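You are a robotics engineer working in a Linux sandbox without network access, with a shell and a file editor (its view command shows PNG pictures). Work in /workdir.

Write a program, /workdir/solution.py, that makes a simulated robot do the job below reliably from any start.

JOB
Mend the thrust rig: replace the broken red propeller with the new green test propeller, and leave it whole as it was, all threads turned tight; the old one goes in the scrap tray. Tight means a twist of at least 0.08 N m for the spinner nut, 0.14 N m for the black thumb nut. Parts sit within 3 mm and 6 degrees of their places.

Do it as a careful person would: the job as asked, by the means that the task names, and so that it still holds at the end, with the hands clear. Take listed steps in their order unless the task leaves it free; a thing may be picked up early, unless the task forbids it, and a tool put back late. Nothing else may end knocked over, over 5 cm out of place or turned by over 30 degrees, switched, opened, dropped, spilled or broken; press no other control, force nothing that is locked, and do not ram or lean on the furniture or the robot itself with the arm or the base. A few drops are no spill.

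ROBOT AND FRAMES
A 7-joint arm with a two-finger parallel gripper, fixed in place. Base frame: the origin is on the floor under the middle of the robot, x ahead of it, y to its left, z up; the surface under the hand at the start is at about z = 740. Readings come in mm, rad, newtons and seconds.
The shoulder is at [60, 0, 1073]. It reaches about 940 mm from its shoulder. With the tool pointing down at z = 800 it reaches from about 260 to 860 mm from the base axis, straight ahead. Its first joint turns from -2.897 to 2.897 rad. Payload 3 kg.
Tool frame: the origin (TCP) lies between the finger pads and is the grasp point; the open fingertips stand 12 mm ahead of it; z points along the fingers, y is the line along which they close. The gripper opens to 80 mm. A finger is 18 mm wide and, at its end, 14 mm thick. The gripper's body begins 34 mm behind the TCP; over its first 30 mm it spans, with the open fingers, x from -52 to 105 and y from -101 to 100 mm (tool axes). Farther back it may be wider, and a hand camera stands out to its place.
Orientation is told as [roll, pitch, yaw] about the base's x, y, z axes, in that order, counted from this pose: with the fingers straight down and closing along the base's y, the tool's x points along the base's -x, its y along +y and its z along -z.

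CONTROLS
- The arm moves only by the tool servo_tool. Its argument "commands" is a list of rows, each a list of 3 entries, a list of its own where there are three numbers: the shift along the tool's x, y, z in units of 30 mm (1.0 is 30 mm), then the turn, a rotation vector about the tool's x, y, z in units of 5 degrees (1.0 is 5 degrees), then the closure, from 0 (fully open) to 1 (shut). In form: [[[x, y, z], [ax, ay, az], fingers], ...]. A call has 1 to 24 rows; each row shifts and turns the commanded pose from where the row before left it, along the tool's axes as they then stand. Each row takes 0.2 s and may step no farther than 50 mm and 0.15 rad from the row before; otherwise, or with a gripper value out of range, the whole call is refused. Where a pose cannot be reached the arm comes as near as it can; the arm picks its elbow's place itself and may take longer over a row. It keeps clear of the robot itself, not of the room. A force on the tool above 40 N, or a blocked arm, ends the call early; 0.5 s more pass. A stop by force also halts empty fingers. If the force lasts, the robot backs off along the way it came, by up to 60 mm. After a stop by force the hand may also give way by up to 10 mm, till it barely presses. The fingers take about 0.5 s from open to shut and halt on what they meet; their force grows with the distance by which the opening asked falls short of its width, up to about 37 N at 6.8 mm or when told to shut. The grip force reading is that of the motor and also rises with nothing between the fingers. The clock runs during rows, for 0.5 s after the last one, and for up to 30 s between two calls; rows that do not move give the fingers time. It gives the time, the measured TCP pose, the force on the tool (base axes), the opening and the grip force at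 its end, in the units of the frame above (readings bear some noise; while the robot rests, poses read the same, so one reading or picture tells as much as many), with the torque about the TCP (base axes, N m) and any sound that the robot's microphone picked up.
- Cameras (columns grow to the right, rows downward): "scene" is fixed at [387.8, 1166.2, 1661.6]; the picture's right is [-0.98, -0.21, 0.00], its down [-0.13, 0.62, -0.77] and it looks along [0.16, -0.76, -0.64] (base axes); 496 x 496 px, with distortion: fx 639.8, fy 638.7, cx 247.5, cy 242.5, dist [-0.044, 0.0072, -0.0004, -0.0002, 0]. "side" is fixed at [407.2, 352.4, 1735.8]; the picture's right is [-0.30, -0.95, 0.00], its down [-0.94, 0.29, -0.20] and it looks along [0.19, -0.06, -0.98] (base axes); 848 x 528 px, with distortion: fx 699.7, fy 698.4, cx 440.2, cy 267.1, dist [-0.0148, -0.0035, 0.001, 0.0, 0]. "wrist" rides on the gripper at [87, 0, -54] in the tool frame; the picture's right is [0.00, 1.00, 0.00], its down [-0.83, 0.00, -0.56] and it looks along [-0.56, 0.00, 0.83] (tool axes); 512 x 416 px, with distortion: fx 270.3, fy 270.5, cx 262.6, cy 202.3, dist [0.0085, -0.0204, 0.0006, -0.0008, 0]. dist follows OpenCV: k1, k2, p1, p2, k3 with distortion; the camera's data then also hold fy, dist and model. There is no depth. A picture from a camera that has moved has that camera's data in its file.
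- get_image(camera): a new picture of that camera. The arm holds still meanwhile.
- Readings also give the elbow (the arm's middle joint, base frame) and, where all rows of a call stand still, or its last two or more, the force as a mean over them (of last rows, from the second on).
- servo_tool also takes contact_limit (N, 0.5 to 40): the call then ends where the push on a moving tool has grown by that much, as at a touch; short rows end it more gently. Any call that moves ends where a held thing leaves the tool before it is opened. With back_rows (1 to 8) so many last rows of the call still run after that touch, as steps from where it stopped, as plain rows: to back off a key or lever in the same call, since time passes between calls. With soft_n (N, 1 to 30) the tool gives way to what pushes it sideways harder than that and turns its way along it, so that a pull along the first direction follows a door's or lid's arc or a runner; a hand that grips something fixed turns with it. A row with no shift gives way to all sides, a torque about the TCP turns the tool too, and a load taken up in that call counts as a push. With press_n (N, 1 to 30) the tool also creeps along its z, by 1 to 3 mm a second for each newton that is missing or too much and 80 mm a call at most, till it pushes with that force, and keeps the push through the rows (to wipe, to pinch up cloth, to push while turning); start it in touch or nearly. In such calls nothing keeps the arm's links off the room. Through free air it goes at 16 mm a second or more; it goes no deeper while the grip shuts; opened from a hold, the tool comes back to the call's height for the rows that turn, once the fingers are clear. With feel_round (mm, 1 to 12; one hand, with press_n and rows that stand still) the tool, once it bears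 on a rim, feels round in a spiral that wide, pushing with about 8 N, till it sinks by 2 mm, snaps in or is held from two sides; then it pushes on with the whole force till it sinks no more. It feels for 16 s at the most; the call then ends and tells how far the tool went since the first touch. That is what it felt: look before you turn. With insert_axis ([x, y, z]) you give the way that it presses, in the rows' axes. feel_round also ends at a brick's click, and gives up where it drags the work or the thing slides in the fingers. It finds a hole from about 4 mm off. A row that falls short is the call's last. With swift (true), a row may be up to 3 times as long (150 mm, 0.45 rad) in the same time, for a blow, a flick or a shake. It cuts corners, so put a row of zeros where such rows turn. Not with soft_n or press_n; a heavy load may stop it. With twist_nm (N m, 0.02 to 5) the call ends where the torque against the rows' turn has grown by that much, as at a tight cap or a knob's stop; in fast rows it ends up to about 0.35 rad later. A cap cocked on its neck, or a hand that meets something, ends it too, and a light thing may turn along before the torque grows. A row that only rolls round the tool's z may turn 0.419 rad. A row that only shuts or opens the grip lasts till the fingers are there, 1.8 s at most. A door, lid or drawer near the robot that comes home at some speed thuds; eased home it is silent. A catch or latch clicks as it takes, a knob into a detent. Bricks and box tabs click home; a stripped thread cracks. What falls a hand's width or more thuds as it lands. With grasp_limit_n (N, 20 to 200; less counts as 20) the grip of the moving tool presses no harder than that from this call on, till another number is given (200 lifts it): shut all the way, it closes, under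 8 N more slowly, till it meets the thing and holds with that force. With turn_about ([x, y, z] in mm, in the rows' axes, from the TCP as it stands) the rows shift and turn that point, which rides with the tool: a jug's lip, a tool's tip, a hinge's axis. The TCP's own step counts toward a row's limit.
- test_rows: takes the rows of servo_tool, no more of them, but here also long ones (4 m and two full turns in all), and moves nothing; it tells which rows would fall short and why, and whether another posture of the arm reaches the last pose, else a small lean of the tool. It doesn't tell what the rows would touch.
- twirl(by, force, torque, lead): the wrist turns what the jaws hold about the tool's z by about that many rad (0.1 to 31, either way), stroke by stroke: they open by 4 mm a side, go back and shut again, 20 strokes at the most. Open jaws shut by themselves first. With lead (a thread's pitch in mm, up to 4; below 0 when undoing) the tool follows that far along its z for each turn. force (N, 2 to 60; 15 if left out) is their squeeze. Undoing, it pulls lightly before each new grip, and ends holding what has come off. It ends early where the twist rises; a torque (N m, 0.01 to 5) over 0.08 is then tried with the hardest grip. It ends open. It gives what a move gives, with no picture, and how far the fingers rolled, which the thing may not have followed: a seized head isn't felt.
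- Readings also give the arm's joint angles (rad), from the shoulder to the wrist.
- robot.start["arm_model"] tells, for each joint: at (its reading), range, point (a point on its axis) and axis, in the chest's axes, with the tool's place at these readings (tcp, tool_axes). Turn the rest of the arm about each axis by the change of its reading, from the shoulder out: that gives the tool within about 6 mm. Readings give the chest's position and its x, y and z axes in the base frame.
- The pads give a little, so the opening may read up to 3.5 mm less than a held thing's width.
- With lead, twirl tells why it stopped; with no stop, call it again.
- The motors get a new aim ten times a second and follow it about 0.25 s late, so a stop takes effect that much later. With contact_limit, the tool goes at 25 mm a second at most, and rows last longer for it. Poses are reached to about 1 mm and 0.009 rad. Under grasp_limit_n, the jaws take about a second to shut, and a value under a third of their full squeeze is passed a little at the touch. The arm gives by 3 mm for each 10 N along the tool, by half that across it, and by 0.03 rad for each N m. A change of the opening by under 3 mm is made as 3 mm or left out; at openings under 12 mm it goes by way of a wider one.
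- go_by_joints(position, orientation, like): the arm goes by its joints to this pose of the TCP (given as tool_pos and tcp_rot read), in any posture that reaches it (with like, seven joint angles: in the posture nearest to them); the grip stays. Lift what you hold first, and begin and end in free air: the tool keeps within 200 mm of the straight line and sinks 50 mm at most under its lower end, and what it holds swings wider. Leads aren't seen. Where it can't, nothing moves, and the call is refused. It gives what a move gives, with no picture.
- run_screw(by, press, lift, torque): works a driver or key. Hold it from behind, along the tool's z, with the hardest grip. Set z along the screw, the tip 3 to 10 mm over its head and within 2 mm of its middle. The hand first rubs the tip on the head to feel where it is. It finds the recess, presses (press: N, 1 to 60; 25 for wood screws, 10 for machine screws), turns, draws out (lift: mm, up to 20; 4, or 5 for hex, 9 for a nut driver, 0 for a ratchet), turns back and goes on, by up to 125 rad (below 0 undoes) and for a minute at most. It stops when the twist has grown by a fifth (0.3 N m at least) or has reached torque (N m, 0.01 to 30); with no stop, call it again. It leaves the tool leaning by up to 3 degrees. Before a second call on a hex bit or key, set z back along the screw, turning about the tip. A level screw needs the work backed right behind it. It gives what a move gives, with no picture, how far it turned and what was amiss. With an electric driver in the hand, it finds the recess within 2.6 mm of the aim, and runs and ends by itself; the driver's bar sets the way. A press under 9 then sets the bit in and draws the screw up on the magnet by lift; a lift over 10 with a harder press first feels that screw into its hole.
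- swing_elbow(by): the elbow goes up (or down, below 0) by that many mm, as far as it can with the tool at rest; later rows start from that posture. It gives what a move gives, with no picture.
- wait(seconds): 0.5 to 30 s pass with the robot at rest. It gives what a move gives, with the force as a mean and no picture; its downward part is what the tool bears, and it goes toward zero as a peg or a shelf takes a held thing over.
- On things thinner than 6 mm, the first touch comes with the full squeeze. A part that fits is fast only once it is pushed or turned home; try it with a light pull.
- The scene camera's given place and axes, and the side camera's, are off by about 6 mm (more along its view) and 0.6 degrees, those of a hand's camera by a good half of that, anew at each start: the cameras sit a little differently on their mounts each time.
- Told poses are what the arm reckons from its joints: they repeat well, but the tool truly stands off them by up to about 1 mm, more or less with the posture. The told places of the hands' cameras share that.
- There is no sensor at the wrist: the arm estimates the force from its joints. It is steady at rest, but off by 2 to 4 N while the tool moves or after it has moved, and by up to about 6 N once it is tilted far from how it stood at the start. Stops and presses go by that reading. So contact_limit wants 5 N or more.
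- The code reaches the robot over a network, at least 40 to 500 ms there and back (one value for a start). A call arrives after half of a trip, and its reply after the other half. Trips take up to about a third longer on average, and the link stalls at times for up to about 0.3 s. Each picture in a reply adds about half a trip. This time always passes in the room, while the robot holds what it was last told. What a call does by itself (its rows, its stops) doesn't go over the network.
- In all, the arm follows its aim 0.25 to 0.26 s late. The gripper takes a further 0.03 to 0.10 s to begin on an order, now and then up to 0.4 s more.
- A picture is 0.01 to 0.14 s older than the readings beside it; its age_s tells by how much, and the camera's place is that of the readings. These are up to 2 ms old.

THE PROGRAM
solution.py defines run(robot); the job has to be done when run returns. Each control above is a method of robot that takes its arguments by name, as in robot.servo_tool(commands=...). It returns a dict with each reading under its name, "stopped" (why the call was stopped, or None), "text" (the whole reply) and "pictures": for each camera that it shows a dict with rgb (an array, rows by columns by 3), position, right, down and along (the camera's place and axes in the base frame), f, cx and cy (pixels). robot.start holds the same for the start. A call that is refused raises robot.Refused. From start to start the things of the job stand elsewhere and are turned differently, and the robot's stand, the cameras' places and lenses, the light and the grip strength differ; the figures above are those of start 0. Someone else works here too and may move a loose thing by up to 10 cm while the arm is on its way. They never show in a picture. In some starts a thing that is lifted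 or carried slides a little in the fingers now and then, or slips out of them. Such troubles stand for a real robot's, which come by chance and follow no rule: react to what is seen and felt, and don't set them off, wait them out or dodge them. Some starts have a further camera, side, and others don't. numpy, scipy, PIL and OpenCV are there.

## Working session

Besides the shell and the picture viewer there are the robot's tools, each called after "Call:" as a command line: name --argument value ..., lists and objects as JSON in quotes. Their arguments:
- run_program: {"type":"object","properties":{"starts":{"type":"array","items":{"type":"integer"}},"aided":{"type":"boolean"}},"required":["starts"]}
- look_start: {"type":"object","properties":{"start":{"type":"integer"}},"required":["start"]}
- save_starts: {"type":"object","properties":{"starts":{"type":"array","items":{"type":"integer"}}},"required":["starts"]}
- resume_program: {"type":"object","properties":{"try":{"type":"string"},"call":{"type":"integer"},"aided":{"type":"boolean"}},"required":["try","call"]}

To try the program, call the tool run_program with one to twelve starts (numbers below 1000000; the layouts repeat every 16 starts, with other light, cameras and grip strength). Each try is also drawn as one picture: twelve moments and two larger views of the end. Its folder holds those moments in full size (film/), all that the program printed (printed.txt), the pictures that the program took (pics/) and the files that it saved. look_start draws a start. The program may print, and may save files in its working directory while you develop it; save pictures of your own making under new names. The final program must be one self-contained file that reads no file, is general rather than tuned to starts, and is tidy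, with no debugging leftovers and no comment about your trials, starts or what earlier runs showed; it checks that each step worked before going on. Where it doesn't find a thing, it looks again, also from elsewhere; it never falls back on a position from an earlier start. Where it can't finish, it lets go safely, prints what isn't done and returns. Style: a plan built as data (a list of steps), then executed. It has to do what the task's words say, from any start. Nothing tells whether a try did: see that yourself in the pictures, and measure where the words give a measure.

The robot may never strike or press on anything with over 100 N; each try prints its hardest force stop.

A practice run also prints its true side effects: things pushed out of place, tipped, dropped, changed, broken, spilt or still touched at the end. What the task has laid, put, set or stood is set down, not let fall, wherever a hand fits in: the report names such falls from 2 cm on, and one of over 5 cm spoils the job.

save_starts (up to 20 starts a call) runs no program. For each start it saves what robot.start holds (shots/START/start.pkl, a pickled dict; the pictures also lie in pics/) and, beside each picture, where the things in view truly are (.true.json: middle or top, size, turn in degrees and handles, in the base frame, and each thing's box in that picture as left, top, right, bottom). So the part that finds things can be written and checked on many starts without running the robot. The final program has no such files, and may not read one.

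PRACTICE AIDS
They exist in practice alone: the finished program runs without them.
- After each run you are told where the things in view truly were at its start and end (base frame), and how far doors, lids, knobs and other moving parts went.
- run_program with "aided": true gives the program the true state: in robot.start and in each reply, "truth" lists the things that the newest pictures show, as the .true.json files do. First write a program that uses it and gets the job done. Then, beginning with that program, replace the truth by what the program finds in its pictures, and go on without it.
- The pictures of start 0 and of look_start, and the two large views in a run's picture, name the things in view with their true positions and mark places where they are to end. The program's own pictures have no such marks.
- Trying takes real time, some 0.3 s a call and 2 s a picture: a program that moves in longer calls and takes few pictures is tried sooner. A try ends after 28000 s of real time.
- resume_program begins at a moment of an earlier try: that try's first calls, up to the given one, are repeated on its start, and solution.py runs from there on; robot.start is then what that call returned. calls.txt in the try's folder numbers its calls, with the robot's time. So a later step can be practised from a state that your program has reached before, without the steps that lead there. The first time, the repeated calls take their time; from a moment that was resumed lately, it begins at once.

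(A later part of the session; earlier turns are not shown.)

```bash
cd /workdir; sed -n 1,420p src/d_job.py
```

```text
# ---------------------------------------------------------------- the job

@dataclass
class Part:
    name: str
    wide: float                    # between the jaws
    tall: float
    grip: float                    # height of the TCP over its foot
    seat: float                    # height of its foot on the rig
    room: float                    # radius of bare bench that it needs
    along: float = 0.0             # its place along the guard's bar
    tight: float = 0.0             # the twist asked for, N m
    lead_in: float = 0.0           # height over its seat at which it rests on the bare thread
    colour: object = None
    length: float = 0.0
    on_rig: bool = True
    place: np.ndarray = None       # its foot, where last seen or put
    home: np.ndarray = None        # its foot on the rig
    yaw: float = 0.0               # as last seen or put
    turned: float = 0.0            # its yaw less the hand's, while it is held
    rise: float = 0.0              # how far a nut stands over its seat
    in_hand: np.ndarray = field(default_factory=lambda: np.zeros(3))


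def rig_parts():
    thumb = dict(wide=20.0, tall=12.0, grip=13.5, seat=GUARD_SEAT + GUARD_THICK, room=45, tight=0.14, lead_in=5.0)
    blades = dict(wide=HUB_WIDE, tall=HUB_TALL, grip=13.7, seat=HUB_SEAT, room=85)
    parts = [Part('near thumb nut', along=-POST_SPAN, **thumb),
             Part('far thumb nut', along=POST_SPAN, **thumb),
             Part('guard', wide=17.5, tall=GUARD_TALL, grip=19.0, seat=GUARD_SEAT, room=105),
             Part('spinner nut', wide=15.0, tall=21.0, grip=13.5, seat=75.8, room=45, tight=0.08, lead_in=5.0),
             Part('red propeller', colour=redness, length=104, **blades),
             Part('green propeller', colour=greenness, length=127, on_rig=False, **blades)]
    return {part.name: part for part in parts}


class Job:
    CARRY = 165.0                  # height of the TCP at which a held part clears the rig
    CONE = 0.45                    # half of a stroke that swings the leaning hand round a nut

    def __init__(self, robot):
        self.arm = Arm(robot)
        self.cameras = [name for name in ('side', 'scene') if name in robot.start['pictures']]
        self.parts = rig_parts()
        self.guard = self.parts['guard']
        self.bench = BENCH
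        self.rig = self.tray = self.held = self.grid = self.bare = None
        self.blade_yaw = 0.0

    # ------------------------------------------------------------ getting about

    def level(self, place, height):
        return at_height(place, self.bench + height)

    def rise(self):
        """Straight up to the carrying height."""
        arm = self.arm
        if arm.place[2] < self.bench + self.CARRY - 3:
            arm.run(arm.path(self.level(arm.aim, self.CARRY), step=25))

    def travel(self, place, yaw, tilt=None):
        """Up, across, and slowly down to `place`."""
        arm = self.arm
        self.rise()
        arm.sync()
        over = at_height(place, max(place[2], self.bench + self.CARRY))
        tilt = max(arm.lean(place), arm.lean(over), key=np.linalg.norm) if tilt is None else tilt
        rows = arm.roll(yaw) if abs(yaw - arm.yaw) > 1.5 and self.can_turn(arm.aim, yaw) and not self.held else []
        arm.run(rows + arm.path(over, yaw, tilt) + arm.rest())
        self.check_hold()
        if place[2] < over[2]:
            arm.creep(place)
            self.check_hold()

    def can_turn(self, place, yaw):
        return TWIST_RANGE[0] <= yaw - self.arm.bearing(place) <= TWIST_RANGE[1]

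    def hand_gap(self, place, yaw):
        """The room between the rig and the hand's body when the fingers are down at `place`."""
        back, front, half, _ = BODY
        gaps = []
        for along, radius in ((0, GUARD_RINGS[0][1]), (POST_SPAN, 10), (-POST_SPAN, 10)):
            x, y, _ = orientation(yaw).T @ (self.rig.place + heading(self.rig.yaw) * along - place)
            gaps.append(np.hypot(max(back - x, x - front, 0), max(abs(y) - half, 0)) - radius)
        return min(gaps)

    def best_yaw(self, place, yaw, period, also=0.0):
        """Of the yaws `period` apart, the one that keeps clear of the rig and has the camera on the robot's side."""
        bearing = self.arm.bearing(place)
        choices = nearest_angle(yaw, bearing, period) + period * np.arange(-12, 13)
        choices = [one for one in choices if self.can_turn(place, one) and self.can_turn(place, one + also)]
        return max(choices, key=lambda one: min(self.hand_gap(place, one), self.hand_gap(place, one + also), 20)
                   - 2 * abs(one + also / 2 - bearing - 0.3))

    def look_at(self, place, height, yaw=None):
        """A picture from the hand, with `place` well in front of the fingers."""
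        yaw = self.arm.bearing(place) if yaw is None else yaw
        self.travel(self.level(place - heading(yaw) * height / 7, height), yaw)
        return self.arm.look()

    def lookouts(self):
        """Pictures from high over the bench, beginning near the rig."""
        arm = self.arm
        first = arm.bearing(self.rig.place if self.rig else arm.place)
        for radius, aside in ((480, 0), (480, -0.55), (480, 0.55), (620, 0), (620, -0.5), (380, -1.1), (380, 1.1)):
            self.travel(self.level(arm.shoulder + heading(first + aside) * radius, 310), first + aside)
            yield arm.look()

    def search(self, name, find, height, last=None):
        """Find a thing: where it was, else with the room's cameras, else from all over the bench."""
        def hints():
            if last is not None:
                yield last
            middle = self.level(self.rig.place if self.rig else self.arm.place, height)
            for camera in self.cameras:
                yield getattr(find(self.arm.look(camera), middle, 600), 'place', None)
            for view in self.lookouts():
                ahead = self.arm.place + heading(self.arm.yaw) * 60
                yield getattr(find(view, self.level(ahead, height), 350), 'place', None)

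        for hint in hints():
            for _ in range(3):
                if hint is None or apart(hint, self.arm.shoulder) > 880:
                    break
                seen = find(self.look_at(hint, 190 + max(height - 40, 0)), self.level(hint, height), 130)
                if seen is not None and apart(seen.place, hint) < 30:
                    return seen
                hint = getattr(seen, 'place', None)
        raise Trouble(f'the {name} is not to be seen')

    # ------------------------------------------------------------ holding and letting go

    def shut_on(self, part, force=FIRM):
        if abs(self.arm.grip(force) - part.wide) > 3.5:
            raise Trouble(f'the jaws did not get the {part.name}')

    def check_hold(self):
        part = self.held
        if part and abs(self.arm.opening - part.wide) > 4:
            self.note_left(part)
            raise Trouble(f'the {part.name} slipped from the fingers')

    def note_left(self, part):
        part.place, part.yaw, self.held = self.level(self.arm.place, 0), self.arm.yaw + part.turned, None

    def lift(self, part, by):
        """Draw a gripped part straight up, off whatever it sits on."""
        arm = self.arm
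        if arm.send(arm.path(arm.aim + UP * by, step=2.0), contact_limit=11 if part.tight else 18):
            if abs(arm.opening - part.wide) < 4:
                raise Trouble(f'the {part.name} sticks')
        self.held, part.on_rig = part, False
        self.check_hold()

    def let_go(self, part):
        arm = self.arm
        arm.run(arm.jaws(part.wide + 14) + arm.rest())
        self.held = None
        arm.sync()
        arm.creep(arm.aim + UP * (part.tall + 14))

    def lower_onto(self, part, place, yaw):
        """Bring the held part down till it stands on the surface at `place`."""
        arm = self.arm
        self.travel(place + UP * (part.grip + 14), yaw)
        height = arm.touch(place[2] + TIP - 3)
        self.check_hold()
        if height is None or height > place[2] + part.grip + 11:
            raise Trouble(f'the {part.name} did not come to stand')

    def recover(self):
        """After a trouble: keep what is safely held, leave all else, and get clear."""
        arm = self.arm
        arm.sync()
        if self.held and abs(arm.opening - self.held.wide) > 4:
            self.note_left(self.held)
        if not self.held:
            arm.send(arm.jaws(max(arm.opening + 8, 30)) + arm.rest())
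        if arm.place[2] < self.bench + self.CARRY:
            arm.send(arm.path(self.level(arm.aim, self.CARRY), step=5.0), contact_limit=20)

    def stand_down(self):
        """Put down whatever is held and take the hand out of the way."""
        for _ in range(3):
            try:
                self.recover()
                if self.held:
                    self.set_aside(self.held)
                self.rise()
                return
            except Trouble:
                continue

    # ------------------------------------------------------------ the rig and the bench

    def find_rig(self):
        self.arm.run(self.arm.jaws(80))
        self.rig = self.search('rig', find_guard, GUARD_SEAT + 3)

    def measure_rig(self):
        """Feel the guard's height, then find its place and the camera's mount from four sides."""
        arm, rough = self.arm, self.rig
        bearing = arm.bearing(rough.place)
        views = [self.look_at(rough.place - heading(bearing) * 60, 260)]
        for quarter in range(4):
            self.travel(self.level(rough.place, 175), bearing - 1.5 + quarter * np.pi / 2)
            views.append(arm.look())
        rough.place = self.level(rough.place, GUARD_SEAT)
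        rough = calibrate(views, rough)[1]
        if rough.score < 0.35:
            self.rig = None
            self.find_rig()
            raise Trouble('the guard does not show clearly')
        yaw = nearest_angle(rough.yaw + np.pi / 2, bearing + 0.8, np.pi)
        arm.run(arm.jaws(0))
        top = self.feel_top(rough.place + UP * GUARD_TALL, yaw)
        arm.run(arm.jaws(80))
        self.bench = top - GUARD_SEAT - GUARD_TALL
        rough.place = self.level(rough.place, GUARD_SEAT)
        arm.mount, self.rig = calibrate(views, rough)
        self.rig.yaw = nearest_angle(self.rig.yaw, bearing, np.pi)
        for part in self.parts.values():
            part.home = self.level(self.rig.place + heading(self.rig.yaw) * part.along, part.seat)
            part.place = part.home if part.on_rig else None
        self.guard.yaw = self.rig.yaw

    def feel_top(self, top, yaw):
        """The height of a flat top near `top`, felt with the shut fingers."""
        arm = self.arm
        self.travel(top + UP * (TIP + 9), yaw)
        height = arm.touch(top[2] + TIP - 8)
        tilt = np.linalg.norm(arm.tilt)
        self.rise()
        if height is None:
            raise Trouble('the fingers felt nothing where they should')
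        return height - TIP - (9 * tilt if tilt > 0.02 else 0)

    def survey_bench(self):
        """Find the spare parts, and chart the bare wood on which parts can wait."""
        rig, green = self.rig.place, self.parts['green propeller']
        bearing = self.arm.bearing(rig)
        self.bare = None
        for aside in (0.5, -0.5):
            self.chart_wood(self.look_at(rig - heading(bearing) * 220, 310, bearing + aside), add=True)
        green.place = self.search(green.name, self.finder(green), PEG_SEAT + 5).place
        self.tray = self.search('scrap tray', self.find_tray, TRAY_RIM - 8)

    def find_tray(self, view, centre, half):
        return find_tray(view, centre, half, self.rig.place)

    def chart_wood(self, view, add=False):
        chart = Chart(view, self.level(self.rig.place, 0), 520, 4.0)
        wood = ndimage.binary_closing(wooden(chart))
        if self.bare is None:
            self.grid, self.bare = chart.points, wood
        elif add:
            self.bare |= wood
        else:
            covered = ndimage.binary_dilation((yellowness(chart.rgb) > 0.45) & (self.held is self.guard), iterations=2)
            self.bare = np.where(ndimage.binary_erosion(chart.known, iterations=2) & ~covered, wood, self.bare)

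    def free_spot(self, part):
        """Bare wood in easy reach, clear of the rig, of the edges and of the other parts."""
        def from_(place):
            return np.hypot(*(self.grid - place)[..., :2].transpose(2, 0, 1))

        room = ndimage.distance_transform_edt(self.bare) * 4.0
        for other in self.parts.values():
            if other is not part and not other.on_rig and other.place is not None:
                room = np.minimum(room, from_(other.place) - other.room + 15)
        reach, away = from_(self.arm.shoulder), from_(self.rig.place)
        nearest = 190 if part is self.guard else 225
        worth = np.minimum(room - part.room, 35) - 0.1 * away
        worth[(reach < 380) | (reach > 720) | (away < nearest) | (room < part.room - 10)] = -np.inf
        if not np.isfinite(worth.max()):
            raise Trouble(f'there is no room for the {part.name}')
        return self.grid[np.unravel_index(np.argmax(worth), worth.shape)]

    def set_aside(self, part):
        arm = self.arm
        self.hold(part)
        spot = self.free_spot(part)
        for _ in range(4):
            yaw = arm.yaw if part is self.guard and self.can_turn(spot, arm.yaw) else arm.bearing(spot)
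            self.travel(self.level(spot, self.CARRY), yaw)
            before = self.bare
            self.chart_wood(arm.look())
            near = np.hypot(*(self.grid - spot)[..., :2].transpose(2, 0, 1)) < part.room - 15
            if part.colour or self.bare[near].mean() > 0.97:
                self.bare = before
                break
            spot = self.free_spot(part)
        self.lower_onto(part, spot, yaw)
        self.note_left(part)
        self.let_go(part)

    # ------------------------------------------------------------ picking parts up

    def finder(self, part):
        if part is self.guard:
            return find_guard
        if part.colour:
            return lambda view, centre, half: find_propeller(view, centre, half, part.colour, part.length)
        others = [other.place for other in self.parts.values()
                  if other is not part and not other.on_rig and other.place is not None and not other.tight]

        def find(view, centre, half):
            found = find_nuts(view, centre, half, black='thumb' in part.name)
            return next((one for one in found if all(apart(one.place, other) > 12 for other in others)), None)
        return find

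    def hold(self, part):
        """Have the part in hand, wherever it lies by now."""
        if self.held is part:
            return self.check_hold()
        if self.held:
            self.set_aside(self.held)
        if part is self.guard:
            return self.pick_guard()
        return self.pick_propeller(part) if part.colour else self.pick_nut(part)

    def come_close(self, part, height, choose_yaw, over):
        """Find a loose part and stand `over` the bench above it, looking till it stays put."""
        find = self.finder(part)
        seen = self.search(part.name, find, height, part.place)
        for _ in range(3):
            part.place = self.level(seen.place, 0)
            yaw = choose_yaw(seen)
            again = find(self.look_at(seen.place, over, yaw), self.level(seen.place, height), 40)
            if again is not None and apart(again.place, seen.place) < 6:
                return again, yaw
            seen = self.search(part.name, find, height, getattr(again, 'place', seen.place))
        raise Trouble(f'the {part.name} does not show clearly')

    def pick_nut(self, nut):
        """Two grips at right angles bring the nut onto the hand's axis."""
        arm, quarter = self.arm, np.pi / 2
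        seen, yaw = self.come_close(nut, nut.tall * (0.6 if 'thumb' in nut.name else 0.8),
                                    lambda one: self.best_yaw(one.place, 0.0, np.pi / 8, quarter), 60)
        nut.place = foot = self.level(seen.place, 0)
        arm.run(arm.jaws(nut.wide + 24) + arm.path(foot + UP * (nut.tall + TIP + 8)))
        arm.creep(foot + UP * nut.grip)
        arm.settle(foot + UP * nut.grip, yaw, arm.lean(foot), within=0.7)
        self.shut_on(nut, LIGHT)
        first = arm.place
        arm.run(arm.jaws(nut.wide + 16) + arm.roll(arm.yaw + quarter) + arm.rest())
        self.shut_on(nut, LIGHT)
        ahead = arm.axes[:, 0] * [1, 1, 0]
        foot = self.level(arm.place + ahead * np.dot(first - arm.place, ahead), 0)
        lean = np.linalg.norm(self.thread_tilt(nut, cone=True))
        if lean:
            tilt = np.cross(heading(arm.yaw), UP) * lean
            pose = self.nut_pose(nut, foot, tilt)
            arm.run(arm.jaws(nut.wide + 6) + arm.path(arm.aim + pose - arm.place, tilt=tilt, step=2.0) + arm.rest())
            arm.settle(pose, arm.yaw, tilt)
        self.shut_on(nut)
        nut.in_hand = arm.axes.T @ (foot - arm.place) * [1, 0, 1]
        self.lift(nut, 10)

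    def pick_guard(self):
        arm, guard = self.arm, self.guard
        if guard.on_rig:
            place, bar = guard.home, self.rig.yaw
            yaw = nearest_angle(bar, arm.bearing(place) + 0.8, np.pi)
            self.travel(self.level(place, self.CARRY), yaw)
        else:
            seen, yaw = self.come_close(
                guard, 3, lambda one: nearest_angle(one.yaw, arm.bearing(one.place) + 0.8, np.pi), 110)
            place, bar = self.level(seen.place, 0), nearest_angle(seen.yaw, guard.yaw, np.pi)
        place, axes, share = locate_guard(arm.look(), place, spin(bar), [5, 5, 0.5], [0.005, 0.005, 0.1])
        if share < 0.3:
            raise Trouble('the guard does not show clearly')
        bar = np.arctan2(axes[1, 0], axes[0, 0])
        yaw = nearest_angle(bar, yaw, np.pi)
        pose = at_height(place, (guard.home[2] if guard.on_rig else self.bench) + guard.grip)
        arm.run(arm.jaws(guard.wide + 16) + arm.path(pose + UP * 24, yaw))
        arm.creep(pose)
        arm.settle(pose, yaw, NO_TILT, within=0.4)
        self.shut_on(guard)
        guard.turned, guard.in_hand = bar - yaw, np.array([0, 0, guard.grip])
        self.lift(guard, 20)

    def pick_propeller(self, part):
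        """Grip the hub across the blades."""
        arm = self.arm
        if part.on_rig:
            view = self.look_at(part.home, self.CARRY)
            seen = find_propeller(view, part.home + UP * 5, 10, part.colour, part.length, on_wood=False)
            if seen is None:
                view = self.look_at(part.home, self.CARRY + 20, arm.yaw + 1.5)
                seen = find_propeller(view, part.home + UP * 5, 10, part.colour, part.length, on_wood=False)
            if seen is None:
                raise Trouble(f'the {part.name} does not show on the shaft')
            self.blade_yaw = seen.yaw
            foot, yaw = part.home, nearest_angle(seen.yaw, arm.bearing(part.home) + 0.8, np.pi)
        else:
            seen, yaw = self.come_close(part, PEG_SEAT + 5, lambda one: self.best_yaw(one.place, one.yaw, np.pi), 125)
            yaw = nearest_angle(seen.yaw, yaw, np.pi)
            foot = self.locate_hub(part, seen, yaw)
        pose = foot + UP * part.grip
        arm.run(arm.jaws(part.wide + 16))
        if part.on_rig:
            self.travel(pose + UP * 30, yaw)
        arm.creep(pose + UP * 20, yaw)
        arm.creep(pose)
        arm.settle(pose, yaw, arm.lean(pose), within=0.4)
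        self.shut_on(part)
        part.in_hand = arm.axes.T @ (foot - arm.place) * [1, 0, 1]
        self.mark = self.bore_in_hand(part)
        self.lift(part, 20)

    def locate_hub(self, part, seen, yaw):
        """The foot of a loose propeller's hub, from its bore as seen from two sides."""
        arm = self.arm
        sides = [yaw + way * np.pi / 2 for way in (1, -1) if self.can_turn(seen.place, yaw + way * np.pi / 2)]
        top = self.level(seen.place, PEG_SEAT + HUB_TALL)
        weight, pull = np.zeros((3, 3)), np.zeros(3)
        for side in (max(sides, key=lambda one: self.hand_gap(seen.place, one)), yaw):
            arm.run(arm.roll(side))
            arm.creep(self.level(seen.place - heading(side) * 20, 88))
```

```bash
cd /workdir; sed -n '421,$p' src/d_job.py
```

```text
            view = arm.look()
            bore = find_hole(view, top, 14)
            if bore is None:
                raise Trouble(f'the hub of the {part.name} does not show')
            ray = (bore.place - view.eye) / np.linalg.norm(bore.place - view.eye)
            across = np.eye(3) - np.outer(ray, ray)
            weight, pull = weight + across, pull + across @ view.eye
        top = np.linalg.solve(weight, pull)
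        rest = min((0.0, TRAY_FLOOR, PEG_SEAT), key=lambda one: abs(self.bench + one + HUB_TALL - top[2]))
        if abs(self.bench + rest + HUB_TALL - top[2]) > 4:
            raise Trouble(f'the hub of the {part.name} does not show clearly')
        part.place = self.level(top, rest)
        return part.place

    def bore_in_hand(self, part):
        """Where the held part's bore shows, in the hand's frame, taking its top to be at the gripped height."""
        arm = self.arm
        view = arm.look()
        hand, axes = view.tool
        bore = find_hole(view, hand + axes @ part.in_hand + UP * part.tall, 7)
        return None if bore is None else axes.T @ (bore.place - hand)

    # ------------------------------------------------------------ threads

    def thread_tilt(self, nut, cone):
        """The lean that the hand needs at this nut; a swing round it needs a little more."""
        tilt = self.arm.lean(nut.home + UP * (nut.grip + 6))
        size = np.linalg.norm(tilt)
        return tilt * (1 / np.cos(self.CONE) + 0.005 / size) if cone and size else tilt

    @staticmethod
    def nut_pose(nut, foot, tilt):
        """The TCP for a grip on a nut; a leaning hand stands higher, to keep its fingertips clear."""
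        return foot + UP * (nut.grip - 6) + turn(tilt) @ UP * (6 + 26 * np.linalg.norm(tilt))

    def stroke_start(self, nut, way, cone):
        """Yaw and tilt at which a stroke begins; `way` is 1 to tighten, -1 to undo."""
        bearing, tilt = self.arm.bearing(nut.home), self.thread_tilt(nut, cone)
        if cone:
            return bearing + way * self.CONE, spin(way * self.CONE) @ tilt
        return bearing + TWIST_RANGE[way > 0], tilt

    def regrip(self, nut, way, cone, force):
        """Open, go back round the nut and grip it again."""
        arm = self.arm
        yaw, tilt = self.stroke_start(nut, way, cone)
        pose = self.nut_pose(nut, nut.home + UP * nut.rise, tilt)
        if apart(arm.place, pose) > 6 or arm.place[2] > pose[2] + 8:
            arm.run(arm.jaws(nut.wide + 12))
            self.travel(pose, yaw, tilt)
        else:
            arm.run(arm.jaws(nut.wide + 9) + arm.roll(yaw))
            arm.sync()
            if np.linalg.norm(pose - arm.place) > 3 or np.linalg.norm(tilt - arm.tilt) > 0.02:
                arm.run(arm.path(pose, yaw, tilt) + arm.rest())
        arm.settle(pose, arm.measured()[1], tilt, within=0.7, tries=2)
        self.shut_on(nut, force)

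    def turn_nut(self, nut, way, cone, twist=None, angle=None, sweep=0.41):
        """One stroke with the jaws shut. Returns whether the twist stopped it."""
        arm = self.arm
        angle = angle or (2 * self.CONE if cone else TWIST_RANGE[1] - TWIST_RANGE[0])
        before, (start, yaw, tilt) = arm.measured()[1], (arm.aim, arm.yaw, arm.tilt)
        climb = -way * angle * PITCH / (2 * np.pi) * (way < 0 or nut.rise > 0)
        if cone:
            rows = []
            for share in np.linspace(0, 1, int(np.ceil(angle / min(sweep, 0.1))) + 1)[1:]:
                swung = spin(-way * angle * share) @ tilt
                shift = self.nut_pose(nut, start, swung) - self.nut_pose(nut, start, tilt) + UP * climb * share
                rows.append(arm.row(start + shift, yaw - way * angle * share, swung))
        else:
            rows = arm.roll(yaw - way * angle, climb, sweep)
        stopped = arm.send(rows, **({'twist_nm': twist} if twist else {}))
        if stopped and 'torque' not in stopped:
            raise Trouble(stopped)
        nut.rise = float(np.clip(nut.rise + (arm.measured()[1] - before) * PITCH / (2 * np.pi), 0, nut.lead_in + 0.5))
        return bool(stopped)

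    def comes_free(self):
        """A light pull: does the gripped nut follow the hand?"""
        arm = self.arm
        height, aim = arm.place[2], arm.aim
        arm.send(arm.path(aim + UP * 3.4, step=1.2) + arm.rest(2))
        if arm.place[2] - height > 1.7:
            return True
        arm.run(arm.path(aim))
        return False

    def unscrew(self, nut):
        leaning = self.thread_tilt(nut, cone=False).any()
        self.sight_post(nut)
        if leaning:
            self.regrip(nut, -1, True, FIRM)
            self.turn_nut(nut, -1, True)
        for _ in range(16):
            self.regrip(nut, -1, False, LIGHT if leaning else FIRM)
            self.turn_nut(nut, -1, False)
            if nut.rise > nut.lead_in - 1.5 and self.comes_free():
                nut.in_hand = np.array([0, 0, nut.grip])
                self.lift(nut, 10)
                self.shut_on(nut)
                return
        raise GiveUp(f'the {nut.name} does not come off')

    def sight_post(self, nut):
        """Take a thumb nut's place anew with the arm in the posture that it will work in."""
        if not nut.along or nut.rise:
            return
        arm, rig = self.arm, self.rig
        arm.run(arm.jaws(80))
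        self.travel(self.level(nut.home, self.CARRY), arm.bearing(nut.home))
        place, axes, share = locate_guard(arm.look(), rig.place, spin(rig.yaw), [0.5, 0.5, 0.5], [0.001, 0.001, 0.002])
        if share > 0.3:
            nut.home = self.level(place + axes[:, 0] * nut.along, nut.seat)

    def start_thread(self, nut):
        """Set the nut on its thread and turn it till a pull no longer lifts it."""
        arm = self.arm
        cone = self.thread_tilt(nut, cone=False).any()
        self.hold(nut)
        yaw, tilt = self.stroke_start(nut, 1, cone)
        pose = nut.home + UP * nut.lead_in - orientation(yaw, tilt) @ nut.in_hand
        self.travel(pose + UP * 22, yaw, tilt)
        for ahead, aside in ((0, 0), (0, 0), (1.3, 0), (-1.3, 0), (0, 1.3), (0, -1.3)):
            arm.close_in(pose + UP * 8 + heading(yaw) * ahead + heading(yaw + np.pi / 2) * aside, yaw, tilt)
            height = arm.touch(pose[2] - 4)
            self.check_hold()
            if height is not None and height < pose[2] + 2.5:
                nut.rise = nut.lead_in
                self.turn_nut(nut, 1, cone, angle=None if cone else 3.0)
                if not self.comes_free():
                    self.held, nut.on_rig, nut.place = None, True, nut.home
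                    return
            arm.creep(at_height(arm.aim, pose[2] + 17))
            self.check_hold()
        self.set_aside(nut)
        raise Trouble(f'the {nut.name} did not take the thread')

    def tighten(self, nut):
        """Run the nut down, pull it up with the hardest grip, and measure the twist that it takes."""
        arm = self.arm
        leaning = self.thread_tilt(nut, cone=False).any()
        if leaning:
            self.regrip(nut, 1, True, FIRM)
            self.turn_nut(nut, 1, True)
        stops = 0
        for _ in range(int(nut.rise / PITCH * 1.2) + 3):
            self.regrip(nut, 1, False, LIGHT if leaning else WRENCH)
            stops = stops + 1 if self.turn_nut(nut, 1, False, twist=nut.tight + 0.12) else 0
            if stops > (nut.rise > 1.5):
                break
        nut.rise = 0.0
        for _ in range(4):
            self.regrip(nut, 1, leaning, WRENCH)
            self.turn_nut(nut, 1, leaning, twist=nut.tight + 0.2, angle=0.9, sweep=0.1)
            self.regrip(nut, 1, leaning, WRENCH)
            if self.turn_nut(nut, 1, leaning, twist=nut.tight + 0.06, angle=0.6, sweep=0.04):
                break
        else:
            raise Trouble(f'the {nut.name} does not get tight')
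        self.let_go(nut)
        arm.run(arm.jaws(0))
        nut.rise = max(self.feel_top(nut.home + UP * nut.tall, arm.yaw) - nut.home[2] - nut.tall, 0.0)
        if nut.rise > 1.5:
            raise Trouble(f'the {nut.name} stands over its seat')
        nut.rise = 0.0

    # ------------------------------------------------------------ the steps of the plan

    def take_off(self, name):
        part = self.parts[name]
        if part.tight and part.on_rig:
            self.unscrew(part)
        self.set_aside(part)

    def screw_on(self, name):
        nut = self.parts[name]
        if not nut.on_rig:
            self.start_thread(nut)
        self.tighten(nut)

    def scrap(self, name):
        """Set the propeller down in the middle of the tray, along its length."""
        arm, part = self.arm, self.parts[name]
        if not (part.on_rig or self.held) and self.in_tray(part):
            return
        self.hold(part)
        self.tray = tray = self.search('scrap tray', self.find_tray, TRAY_RIM - 8, self.tray.place)
        across = heading(tray.yaw + np.pi / 2)
        spot = self.level(tray.place + across * 10 * np.sign(np.dot(across, arm.shoulder - tray.place)), TRAY_FLOOR)
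        self.lower_onto(part, spot, self.best_yaw(spot, tray.yaw, np.pi))
        round_it = Chart(arm.look(), spot - heading(arm.yaw) * 25, 28, 1.0)
        if wooden(round_it).sum() > 0.3 * round_it.known.sum():
            raise Trouble('the tray is no longer under the hand')
        self.note_left(part)
        self.let_go(part)
        if not self.in_tray(part):
            raise Trouble(f'the {name} does not show in the tray')

    def in_tray(self, part):
        self.tray = tray = self.search('scrap tray', self.find_tray, TRAY_RIM - 8, self.tray.place)
        seen = find_propeller(self.arm.look(), self.level(tray.place, TRAY_FLOOR + 5), 40, part.colour, part.length, False)
        return seen is not None and all(np.abs(spin(-tray.yaw) @ (seen.place - tray.place))[:2] < (50, 40))

    def mount_propeller(self, name):
        arm, part = self.arm, self.parts[name]
        if not part.on_rig:
            self.hold(part)
            yaw = nearest_angle(self.blade_yaw, arm.bearing(part.home) + 0.8, np.pi)
            pose = part.home - orientation(yaw) @ part.in_hand
            clear = SHAFT_TOP - HUB_SEAT
            self.travel(pose + UP * (clear + 22), yaw)
            now = self.bore_in_hand(part)
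            for ahead, aside in ((0, 0), (1.4, 0), (-1.4, 0), (0, 1.4), (0, -1.4), (2.8, 0), (-2.8, 0)):
                arm.close_in(pose + UP * (clear + 4) + heading(yaw) * ahead + heading(yaw + np.pi / 2) * aside, yaw, NO_TILT)
                height = arm.touch(pose[2] - 3)
                self.check_hold()
                if height is not None and height < pose[2] + 8:
                    break
                arm.creep(at_height(arm.aim, pose[2] + clear + 14))
            else:
                self.set_aside(part)
                raise Trouble(f'the {name} does not go on the shaft')
            part.on_rig, part.place = True, part.home
            self.let_go(part)
        seen = find_propeller(self.look_at(part.home, self.CARRY, arm.yaw), part.home + UP * 5, 10, part.colour, part.length, False)
        if seen is None or apart(seen.place, part.home) > 12:
            raise Trouble(f'the {name} does not show on the shaft')

    def mount_guard(self):
        arm, guard, rig = self.arm, self.guard, self.rig
        nuts = [part.home for part in self.parts.values() if part.along]
        home, span = at_height(np.mean(nuts, 0), guard.home[2]), nuts[1] - nuts[0]
        bar = np.arctan2(span[1], span[0])
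        if not guard.on_rig:
            self.hold(guard)
            yaw = nearest_angle(bar - guard.turned, arm.bearing(home) + 0.8)
            if not self.can_turn(home, yaw):
                bar, yaw = bar + np.pi, nearest_angle(yaw, arm.bearing(home) + 0.8, np.pi)
            clear = STUD_TOP - GUARD_SEAT
            self.travel(self.level(home, self.CARRY), yaw)
            place, axes = guard.in_hand, HAND_DOWN @ spin(guard.turned)
            for ahead, aside in ((0, 0), (0, 0), (1.2, 0), (-1.2, 0), (0, 1.2), (0, -1.2)):
                view = arm.look()
                hand, hand_axes = view.tool
                place, axes, share = locate_guard(view, hand + hand_axes @ place, hand_axes @ axes, [4, 4, 4], [0.1, 0.1, 0.03])
                if share < 0.25:
                    self.set_aside(guard)
                    raise Trouble('the guard does not show clearly in the hand')
                place, axes = hand_axes.T @ (place - hand), hand_axes.T @ axes
                yaw, tilt = yaw_and_tilt(spin(bar) @ axes.T, yaw)
                pose = home - orientation(yaw, tilt) @ place
                arm.close_in(pose + UP * (clear + 3) + heading(bar) * ahead + heading(bar + np.pi / 2) * aside, yaw, tilt)
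                height = arm.touch(pose[2] - 4)
                self.check_hold()
                if height is not None and height < pose[2] + 3:
                    break
                arm.creep(at_height(arm.aim, pose[2] + clear + 13))
            else:
                self.set_aside(guard)
                raise Trouble('the guard does not go on its posts')
            guard.on_rig, guard.place = True, home
            self.let_go(guard)
        self.check_guard()

    def check_guard(self):
        rig = self.rig
        self.travel(self.level(rig.place, 175), self.arm.bearing(rig.place))
        place, axes, share = locate_guard(self.arm.look(), rig.place, spin(rig.yaw), [4, 4, 4], [0.1, 0.1, 0.1])
        if share < 0.3 or np.linalg.norm(place - rig.place) > 2.5 or axes[2, 2] < np.cos(0.035):
            raise Trouble('the guard does not sit on its posts')

    def withdraw(self):
        arm = self.arm
        bearing = arm.bearing(self.rig.place)
        arm.run(arm.jaws(80))
        self.travel(self.level(self.rig.place - heading(bearing) * 220, 320), bearing)


PLAN = [
    ('find the rig', Job.find_rig),
    ('measure the rig', Job.measure_rig),
    ('survey the bench', Job.survey_bench),
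    ('take off the near thumb nut', Job.take_off, 'near thumb nut'),
    ('take off the far thumb nut', Job.take_off, 'far thumb nut'),
    ('take off the guard', Job.take_off, 'guard'),
    ('take off the spinner nut', Job.take_off, 'spinner nut'),
    ('put the red propeller in the scrap tray', Job.scrap, 'red propeller'),
    ('put the green propeller on the shaft', Job.mount_propeller, 'green propeller'),
    ('screw the spinner nut on tight', Job.screw_on, 'spinner nut'),
    ('put the guard on its posts', Job.mount_guard),
    ('screw the near thumb nut on tight', Job.screw_on, 'near thumb nut'),
    ('screw the far thumb nut on tight', Job.screw_on, 'far thumb nut'),
    ('check the guard', Job.check_guard),
    ('take the hand clear', Job.withdraw),
]
TRIES = 5


def attempt(job, title, action, *arguments):
    for _ in range(TRIES):
        try:
            return action(job, *arguments)
        except Trouble as trouble:
            print(f'{title}: {trouble}')
            job.recover()
    raise GiveUp(f'{TRIES} tries failed')


def run(robot):
    job = Job(robot)
    for number, step in enumerate(PLAN):
        try:
            attempt(job, *step)
        except (GiveUp, Trouble) as reason:
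            job.stand_down()
            print(f'Stopped at "{step[0]}": {reason}.')
            print('Not done: ' + '; '.join(title for title, *_ in PLAN[number:]) + '.')
            return
    print('The rig is mended.')
```

```bash
cd /workdir; cat dev/trace.py; cat dev/build.sh; cat dev/x2.py; cat dev/seg.sh
```

```text
# ================= dev tracing (not part of the final program)
import pickle as _pk, sys as _sys, traceback as _tb
np.set_printoptions(precision=2, suppress=True, linewidth=250)
_LOG = open('log.txt', 'w', buffering=1)
_N = [0, 0]
def _log(*a): print(*a, file=_LOG)
_call = Arm.call
def _who():
    f = _sys._getframe(2); names = []
    while f and f.f_code.co_name not in ('attempt', '_attempt2'):
        n = f.f_code.co_name
        if n not in ('send', 'run', 'wrapped', '<lambda>'): names.append(n)
        f = f.f_back
    return '<'.join(names[:3])
def _traced(self, control, **k):
    r = _call(self, control, **k); _N[0] += 1
    if control == 'get_image':
        _N[1] += 1; name = 'v%03d' % _N[1]
        pic = dict(r['pictures'][k['camera']]); cv2.imwrite(name + '.png', np.asarray(pic.pop('rgb'))[:, :, ::-1])
        _pk.dump(dict(pic=pic, p=self.place, R=self.axes, mount=self.mount, cam=k['camera'], truth=r.get('truth')), open(name + '.pkl', 'wb'))
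        T = [(t['name'].replace('propeller', 'p')[:9], t['centre'], t['yaw'], t.get('tilt')) for t in (r.get('truth') or []) if 'centre' in t and 'leaflet' not in t['name'] and apart(t['centre'], self.place) < 95]
        _log('%4d %6.1f %s %s %s' % (_N[0], self.now['t'], name, _who(), k['camera']), str(T).replace('.0', '') if T else '')
    else:
        p, yaw, tilt = self.measured(); extra = [l[:110] for l in r['text'].split('\n') if l.startswith(('stopped', 'sound', 'heard', 'fingers')) or 'short' in l or 'microphone' in l]
        _log('%4d %6.1f %s' % (_N[0], r['t'], _who()), ' '.join('%s=%.3g' % (a[:5], b) for a, b in k.items() if a != 'commands'), p.round(1), 'y%.2f' % yaw, np.degrees(tilt[:2]).round(1), 'F', np.array(r.get('mean force', r['force'])).round(1), 'Tz %.2f' % r['torque'][2], 'op', r['opening'], 'g', r['gripper_force'], ' | '.join(extra))
    return r
Arm.call = _traced
def _wrap(owner, name):
    f = owner[name] if isinstance(owner, dict) else getattr(owner, name)
    def wrapped(*a, **k):
        out = f(*a, **k); _log('            =', name, str(out).replace('array', '').replace('\n', '').replace('np.float64', '')[:260]); return out
    owner.__setitem__(name, wrapped) if isinstance(owner, dict) else setattr(owner, name, wrapped)
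for _n in ('find_guard', 'find_tray', 'find_propeller', 'find_hole', 'find_nuts', 'calibrate', 'locate_guard'): _wrap(globals(), _n)
for _n in ('feel_top', 'free_spot', 'locate_hub', 'bore_in_hand', 'comes_free', 'turn_nut'): _wrap(Job, _n)
_wrap(Arm, 'touch')
def _snap(owner, name, before, after):
    f = getattr(owner, name)
    def wrapped(self, *a, **k):
        arm = getattr(self, 'arm', self)
        if before: arm.look()
        out = f(self, *a, **k)
        if after: arm.look()
        return out
    setattr(owner, name, wrapped)
_snap(Job, 'lift', 1, 1); _snap(Job, 'let_go', 1, 1); _snap(Arm, 'close_in', 0, 1); _snap(Job, 'recover', 1, 0)
_attempt = attempt
def _attempt2(job, title, *a):
    _log('#### %s t=%.0f' % (title, job.arm.now['t']))
    _pk.dump({k: v for k, v in job.__dict__.items() if k != 'arm'} | dict(mount=job.arm.mount, call=_N[0]), open('state_%s.pkl' % title.replace(' ', '_'), 'wb')) if False else None
    return _attempt(job, title, *a)
attempt = _attempt2
_print = print
def print(*a, **k):
    if 'file' not in k: _print('!!!!', *a, file=_LOG)
    _print(*a, **k)
_run = run
def run(robot):
    _log([(t['name'], t.get('centre'), t['size'], t['yaw']) for t in robot.start.get('truth', []) if 'leaflet' in t['name'] or 'tray' in t['name']])
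    try: _run(robot)
    except Exception:
        _log(_tb.format_exc()); raise
#!/bin/bash
cd /workdir; cat src/a_head.py src/b_see.py src/c_arm.py src/d_job.py > solution.py
[ "$1" = clean ] || cat dev/trace.py $2 >> solution.py
python -m py_compile solution.py && wc -l solution.py

_tn = Job.turn_nut
def _tn2(self, nut, way, cone, twist=None, angle=None, sweep=0.41):
    out = _tn(self, nut, way, cone, twist, angle, sweep)
    if sweep <= 0.1:
        arm = self.arm; a = [arm.now['torque'][2]]
        for i in range(4): a.append(_call(arm, 'servo_tool', commands=arm.rest(2))['torque'][2])
        _call(arm, 'servo_tool', commands=arm.jaws(nut.wide + 9)); b = []
        for i in range(4): b.append(_call(arm, 'servo_tool', commands=arm.rest(2))['torque'][2])
        _log('@ twist', nut.name, sweep, out, a, b, 'diff %.2f' % (np.mean(a[1:]) - np.mean(b)))
    return out
Job.turn_nut = _tn2
#!/bin/bash
# seg.sh run from to
sed -n "/$2/,/$3/p" /workdir/runs/$1/log.txt | sed 's/  */ /g;s/<take_off//;s/<screw_on//;s/Sighting(place=//g;s/, length=0.0, width=0.0//;s/\(\.[0-9][0-9]\)[0-9]\+/\1/g;s/stopped in row/STOP/;s/the force on the tool changed by.*/(contact)/;s/the torque grew.*/(twist)/' | cut -c1-${4:-190}
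```

```bash
cd /workdir; for s in 0 3 14 26; do echo == $s; grep -E '####|!!!!|^@' runs/015_start$s/log.txt | cut -c1-170; grep -ic crack runs/015_start$s/log.txt; done
```

```text
== 0
#### find the rig t=0
#### measure the rig t=4
#### survey the bench t=30
#### take off the near thumb nut t=47
#### take off the far thumb nut t=165
#### take off the guard t=279
#### take off the spinner nut t=319
#### put the red propeller in the scrap tray t=445
#### put the green propeller on the shaft t=497
#### screw the spinner nut on tight t=556
@ twist spinner nut 0.1 True [0.24, 0.28, 0.4, 0.29, 0.34] [0.2, 0.2, 0.2, 0.21] diff 0.12
@ twist spinner nut 0.04 True [0.19, 0.25, 0.26, 0.26, 0.26] [0.25, 0.24, 0.25, 0.25] diff 0.01
#### put the guard on its posts t=719
#### screw the near thumb nut on tight t=762
@ twist near thumb nut 0.1 True [0.03, 0.16, 0.2, 0.24, 0.33] [0.21, 0.22, 0.23, 0.22] diff 0.01
@ twist near thumb nut 0.04 True [-0.08, -0.03, 0.06, 0.13, 0.14] [0.08, 0.08, 0.09, 0.08] diff -0.01
#### screw the far thumb nut on tight t=918
@ twist far thumb nut 0.1 True [0.01, 0.15, 0.15, 0.11, 0.21] [0.15, 0.15, 0.16, 0.15] diff 0.00
@ twist far thumb nut 0.04 True [-0.08, -0.05, 0.1, 0.15, 0.07] [0.1, 0.1, 0.11, 0.11] diff -0.04
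#### check the guard t=1081
#### take the hand clear t=1084
!!!! The rig is mended.
0
== 3
#### find the rig t=0
#### measure the rig t=5
#### survey the bench t=31
#### take off the near thumb nut t=48
#### take off the far thumb nut t=178
#### take off the guard t=302
#### take off the spinner nut t=342
#### put the red propeller in the scrap tray t=463
#### put the green propeller on the shaft t=520
#### screw the spinner nut on tight t=581
@ twist spinner nut 0.1 True [0.07, 0.08, 0.09, 0.09, 0.09] [0.08, 0.07, 0.06, 0.07] diff 0.02
@ twist spinner nut 0.04 True [0.01, 0.01, 0.05, 0.01, -0.05] [0.07, 0.08, 0.06, 0.07] diff -0.07
#### put the guard on its posts t=750
#### screw the near thumb nut on tight t=801
@ twist near thumb nut 0.1 True [0.0, 0.08, 0.0, 0.06, 0.13] [-0.01, 0.02, 0.0, -0.01] diff 0.07
@ twist near thumb nut 0.04 True [-0.08, -0.02, 0.07, 0.03, 0.12] [0.06, 0.05, 0.05, 0.04] diff 0.00
#### screw the far thumb nut on tight t=957
@ twist far thumb nut 0.1 True [-0.04, -0.01, 0.0, 0.12, 0.04] [-0.04, -0.04, -0.05, -0.03] diff 0.08
@ twist far thumb nut 0.04 True [-0.12, -0.15, -0.04, 0.11, 0.0] [-0.04, -0.03, -0.04, -0.05] diff 0.02
#### check the guard t=1153
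#### take the hand clear t=1156
!!!! The rig is mended.
0
== 14
#### find the rig t=0
#### measure the rig t=5
#### survey the bench t=35
#### take off the near thumb nut t=54
#### take off the far thumb nut t=191
#### take off the guard t=323
#### take off the spinner nut t=365
#### put the red propeller in the scrap tray t=504
#### put the green propeller on the shaft t=562
#### screw the spinner nut on tight t=630
@ twist spinner nut 0.1 False [0.09, 0.06, 0.08, 0.08, 0.07] [0.09, 0.09, 0.08, 0.09] diff -0.01
@ twist spinner nut 0.04 True [0.03, 0.04, 0.04, 0.03, 0.03] [0.04, 0.03, 0.03, 0.04] diff 0.00
#### put the guard on its posts t=822
#### screw the near thumb nut on tight t=890
@ twist near thumb nut 0.1 False [0.09, 0.12, 0.1, 0.12, 0.12] [0.01, 0.02, 0.02, 0.01] diff 0.10
@ twist near thumb nut 0.04 False [0.08, 0.05, 0.04, 0.05, 0.03] [0.09, 0.1, 0.09, 0.09] diff -0.05
@ twist near thumb nut 0.1 False [0.07, 0.04, 0.06, 0.08, 0.04] [0.06, 0.05, 0.05, 0.06] diff 0.00
@ twist near thumb nut 0.04 False [-0.05, -0.04, -0.02, -0.02, -0.08] [-0.08, -0.08, -0.07, -0.07] diff 0.04
@ twist near thumb nut 0.1 False [-0.03, 0.02, -0.02, -0.04, -0.02] [-0.05, -0.06, -0.04, -0.03] diff 0.03
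@ twist near thumb nut 0.04 False [0.05, 0.1, 0.1, 0.03, 0.04] [0.08, 0.08, 0.07, 0.08] diff -0.01
@ twist near thumb nut 0.1 True [-0.01, 0.17, 0.13, 0.13, 0.13] [0.13, 0.13, 0.12, 0.13] diff 0.01
@ twist near thumb nut 0.04 True [-0.23, -0.07, -0.07, -0.04, -0.07] [-0.06, -0.07, -0.08, -0.06] diff 0.01
#### screw the far thumb nut on tight t=1174
@ twist far thumb nut 0.1 True [-0.1, -0.11, -0.08, -0.07, -0.05] [-0.01, -0.02, -0.02, -0.02] diff -0.06
@ twist far thumb nut 0.04 True [-0.07, 0.12, 0.18, 0.13, 0.03] [0.0, 0.0, 0.0, 0.0] diff 0.11
#### check the guard t=1402
#### take the hand clear t=1405
!!!! The rig is mended.
0
== 26
#### find the rig t=0
#### measure the rig t=6
#### survey the bench t=31
#### take off the near thumb nut t=48
#### take off the far thumb nut t=173
#### take off the guard t=298
!!!! take off the guard: there is no room for the guard
!!!! take off the guard: there is no room for the guard
!!!! take off the guard: there is no room for the guard
!!!! take off the guard: there is no room for the guard
!!!! take off the guard: there is no room for the guard
!!!! Stopped at "take off the guard": 5 tries failed.
!!!! Not done: take off the guard; take off the spinner nut; put the red propeller in the scrap tray; put the green propeller on the shaft; screw the spinner nut on tight
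0
```

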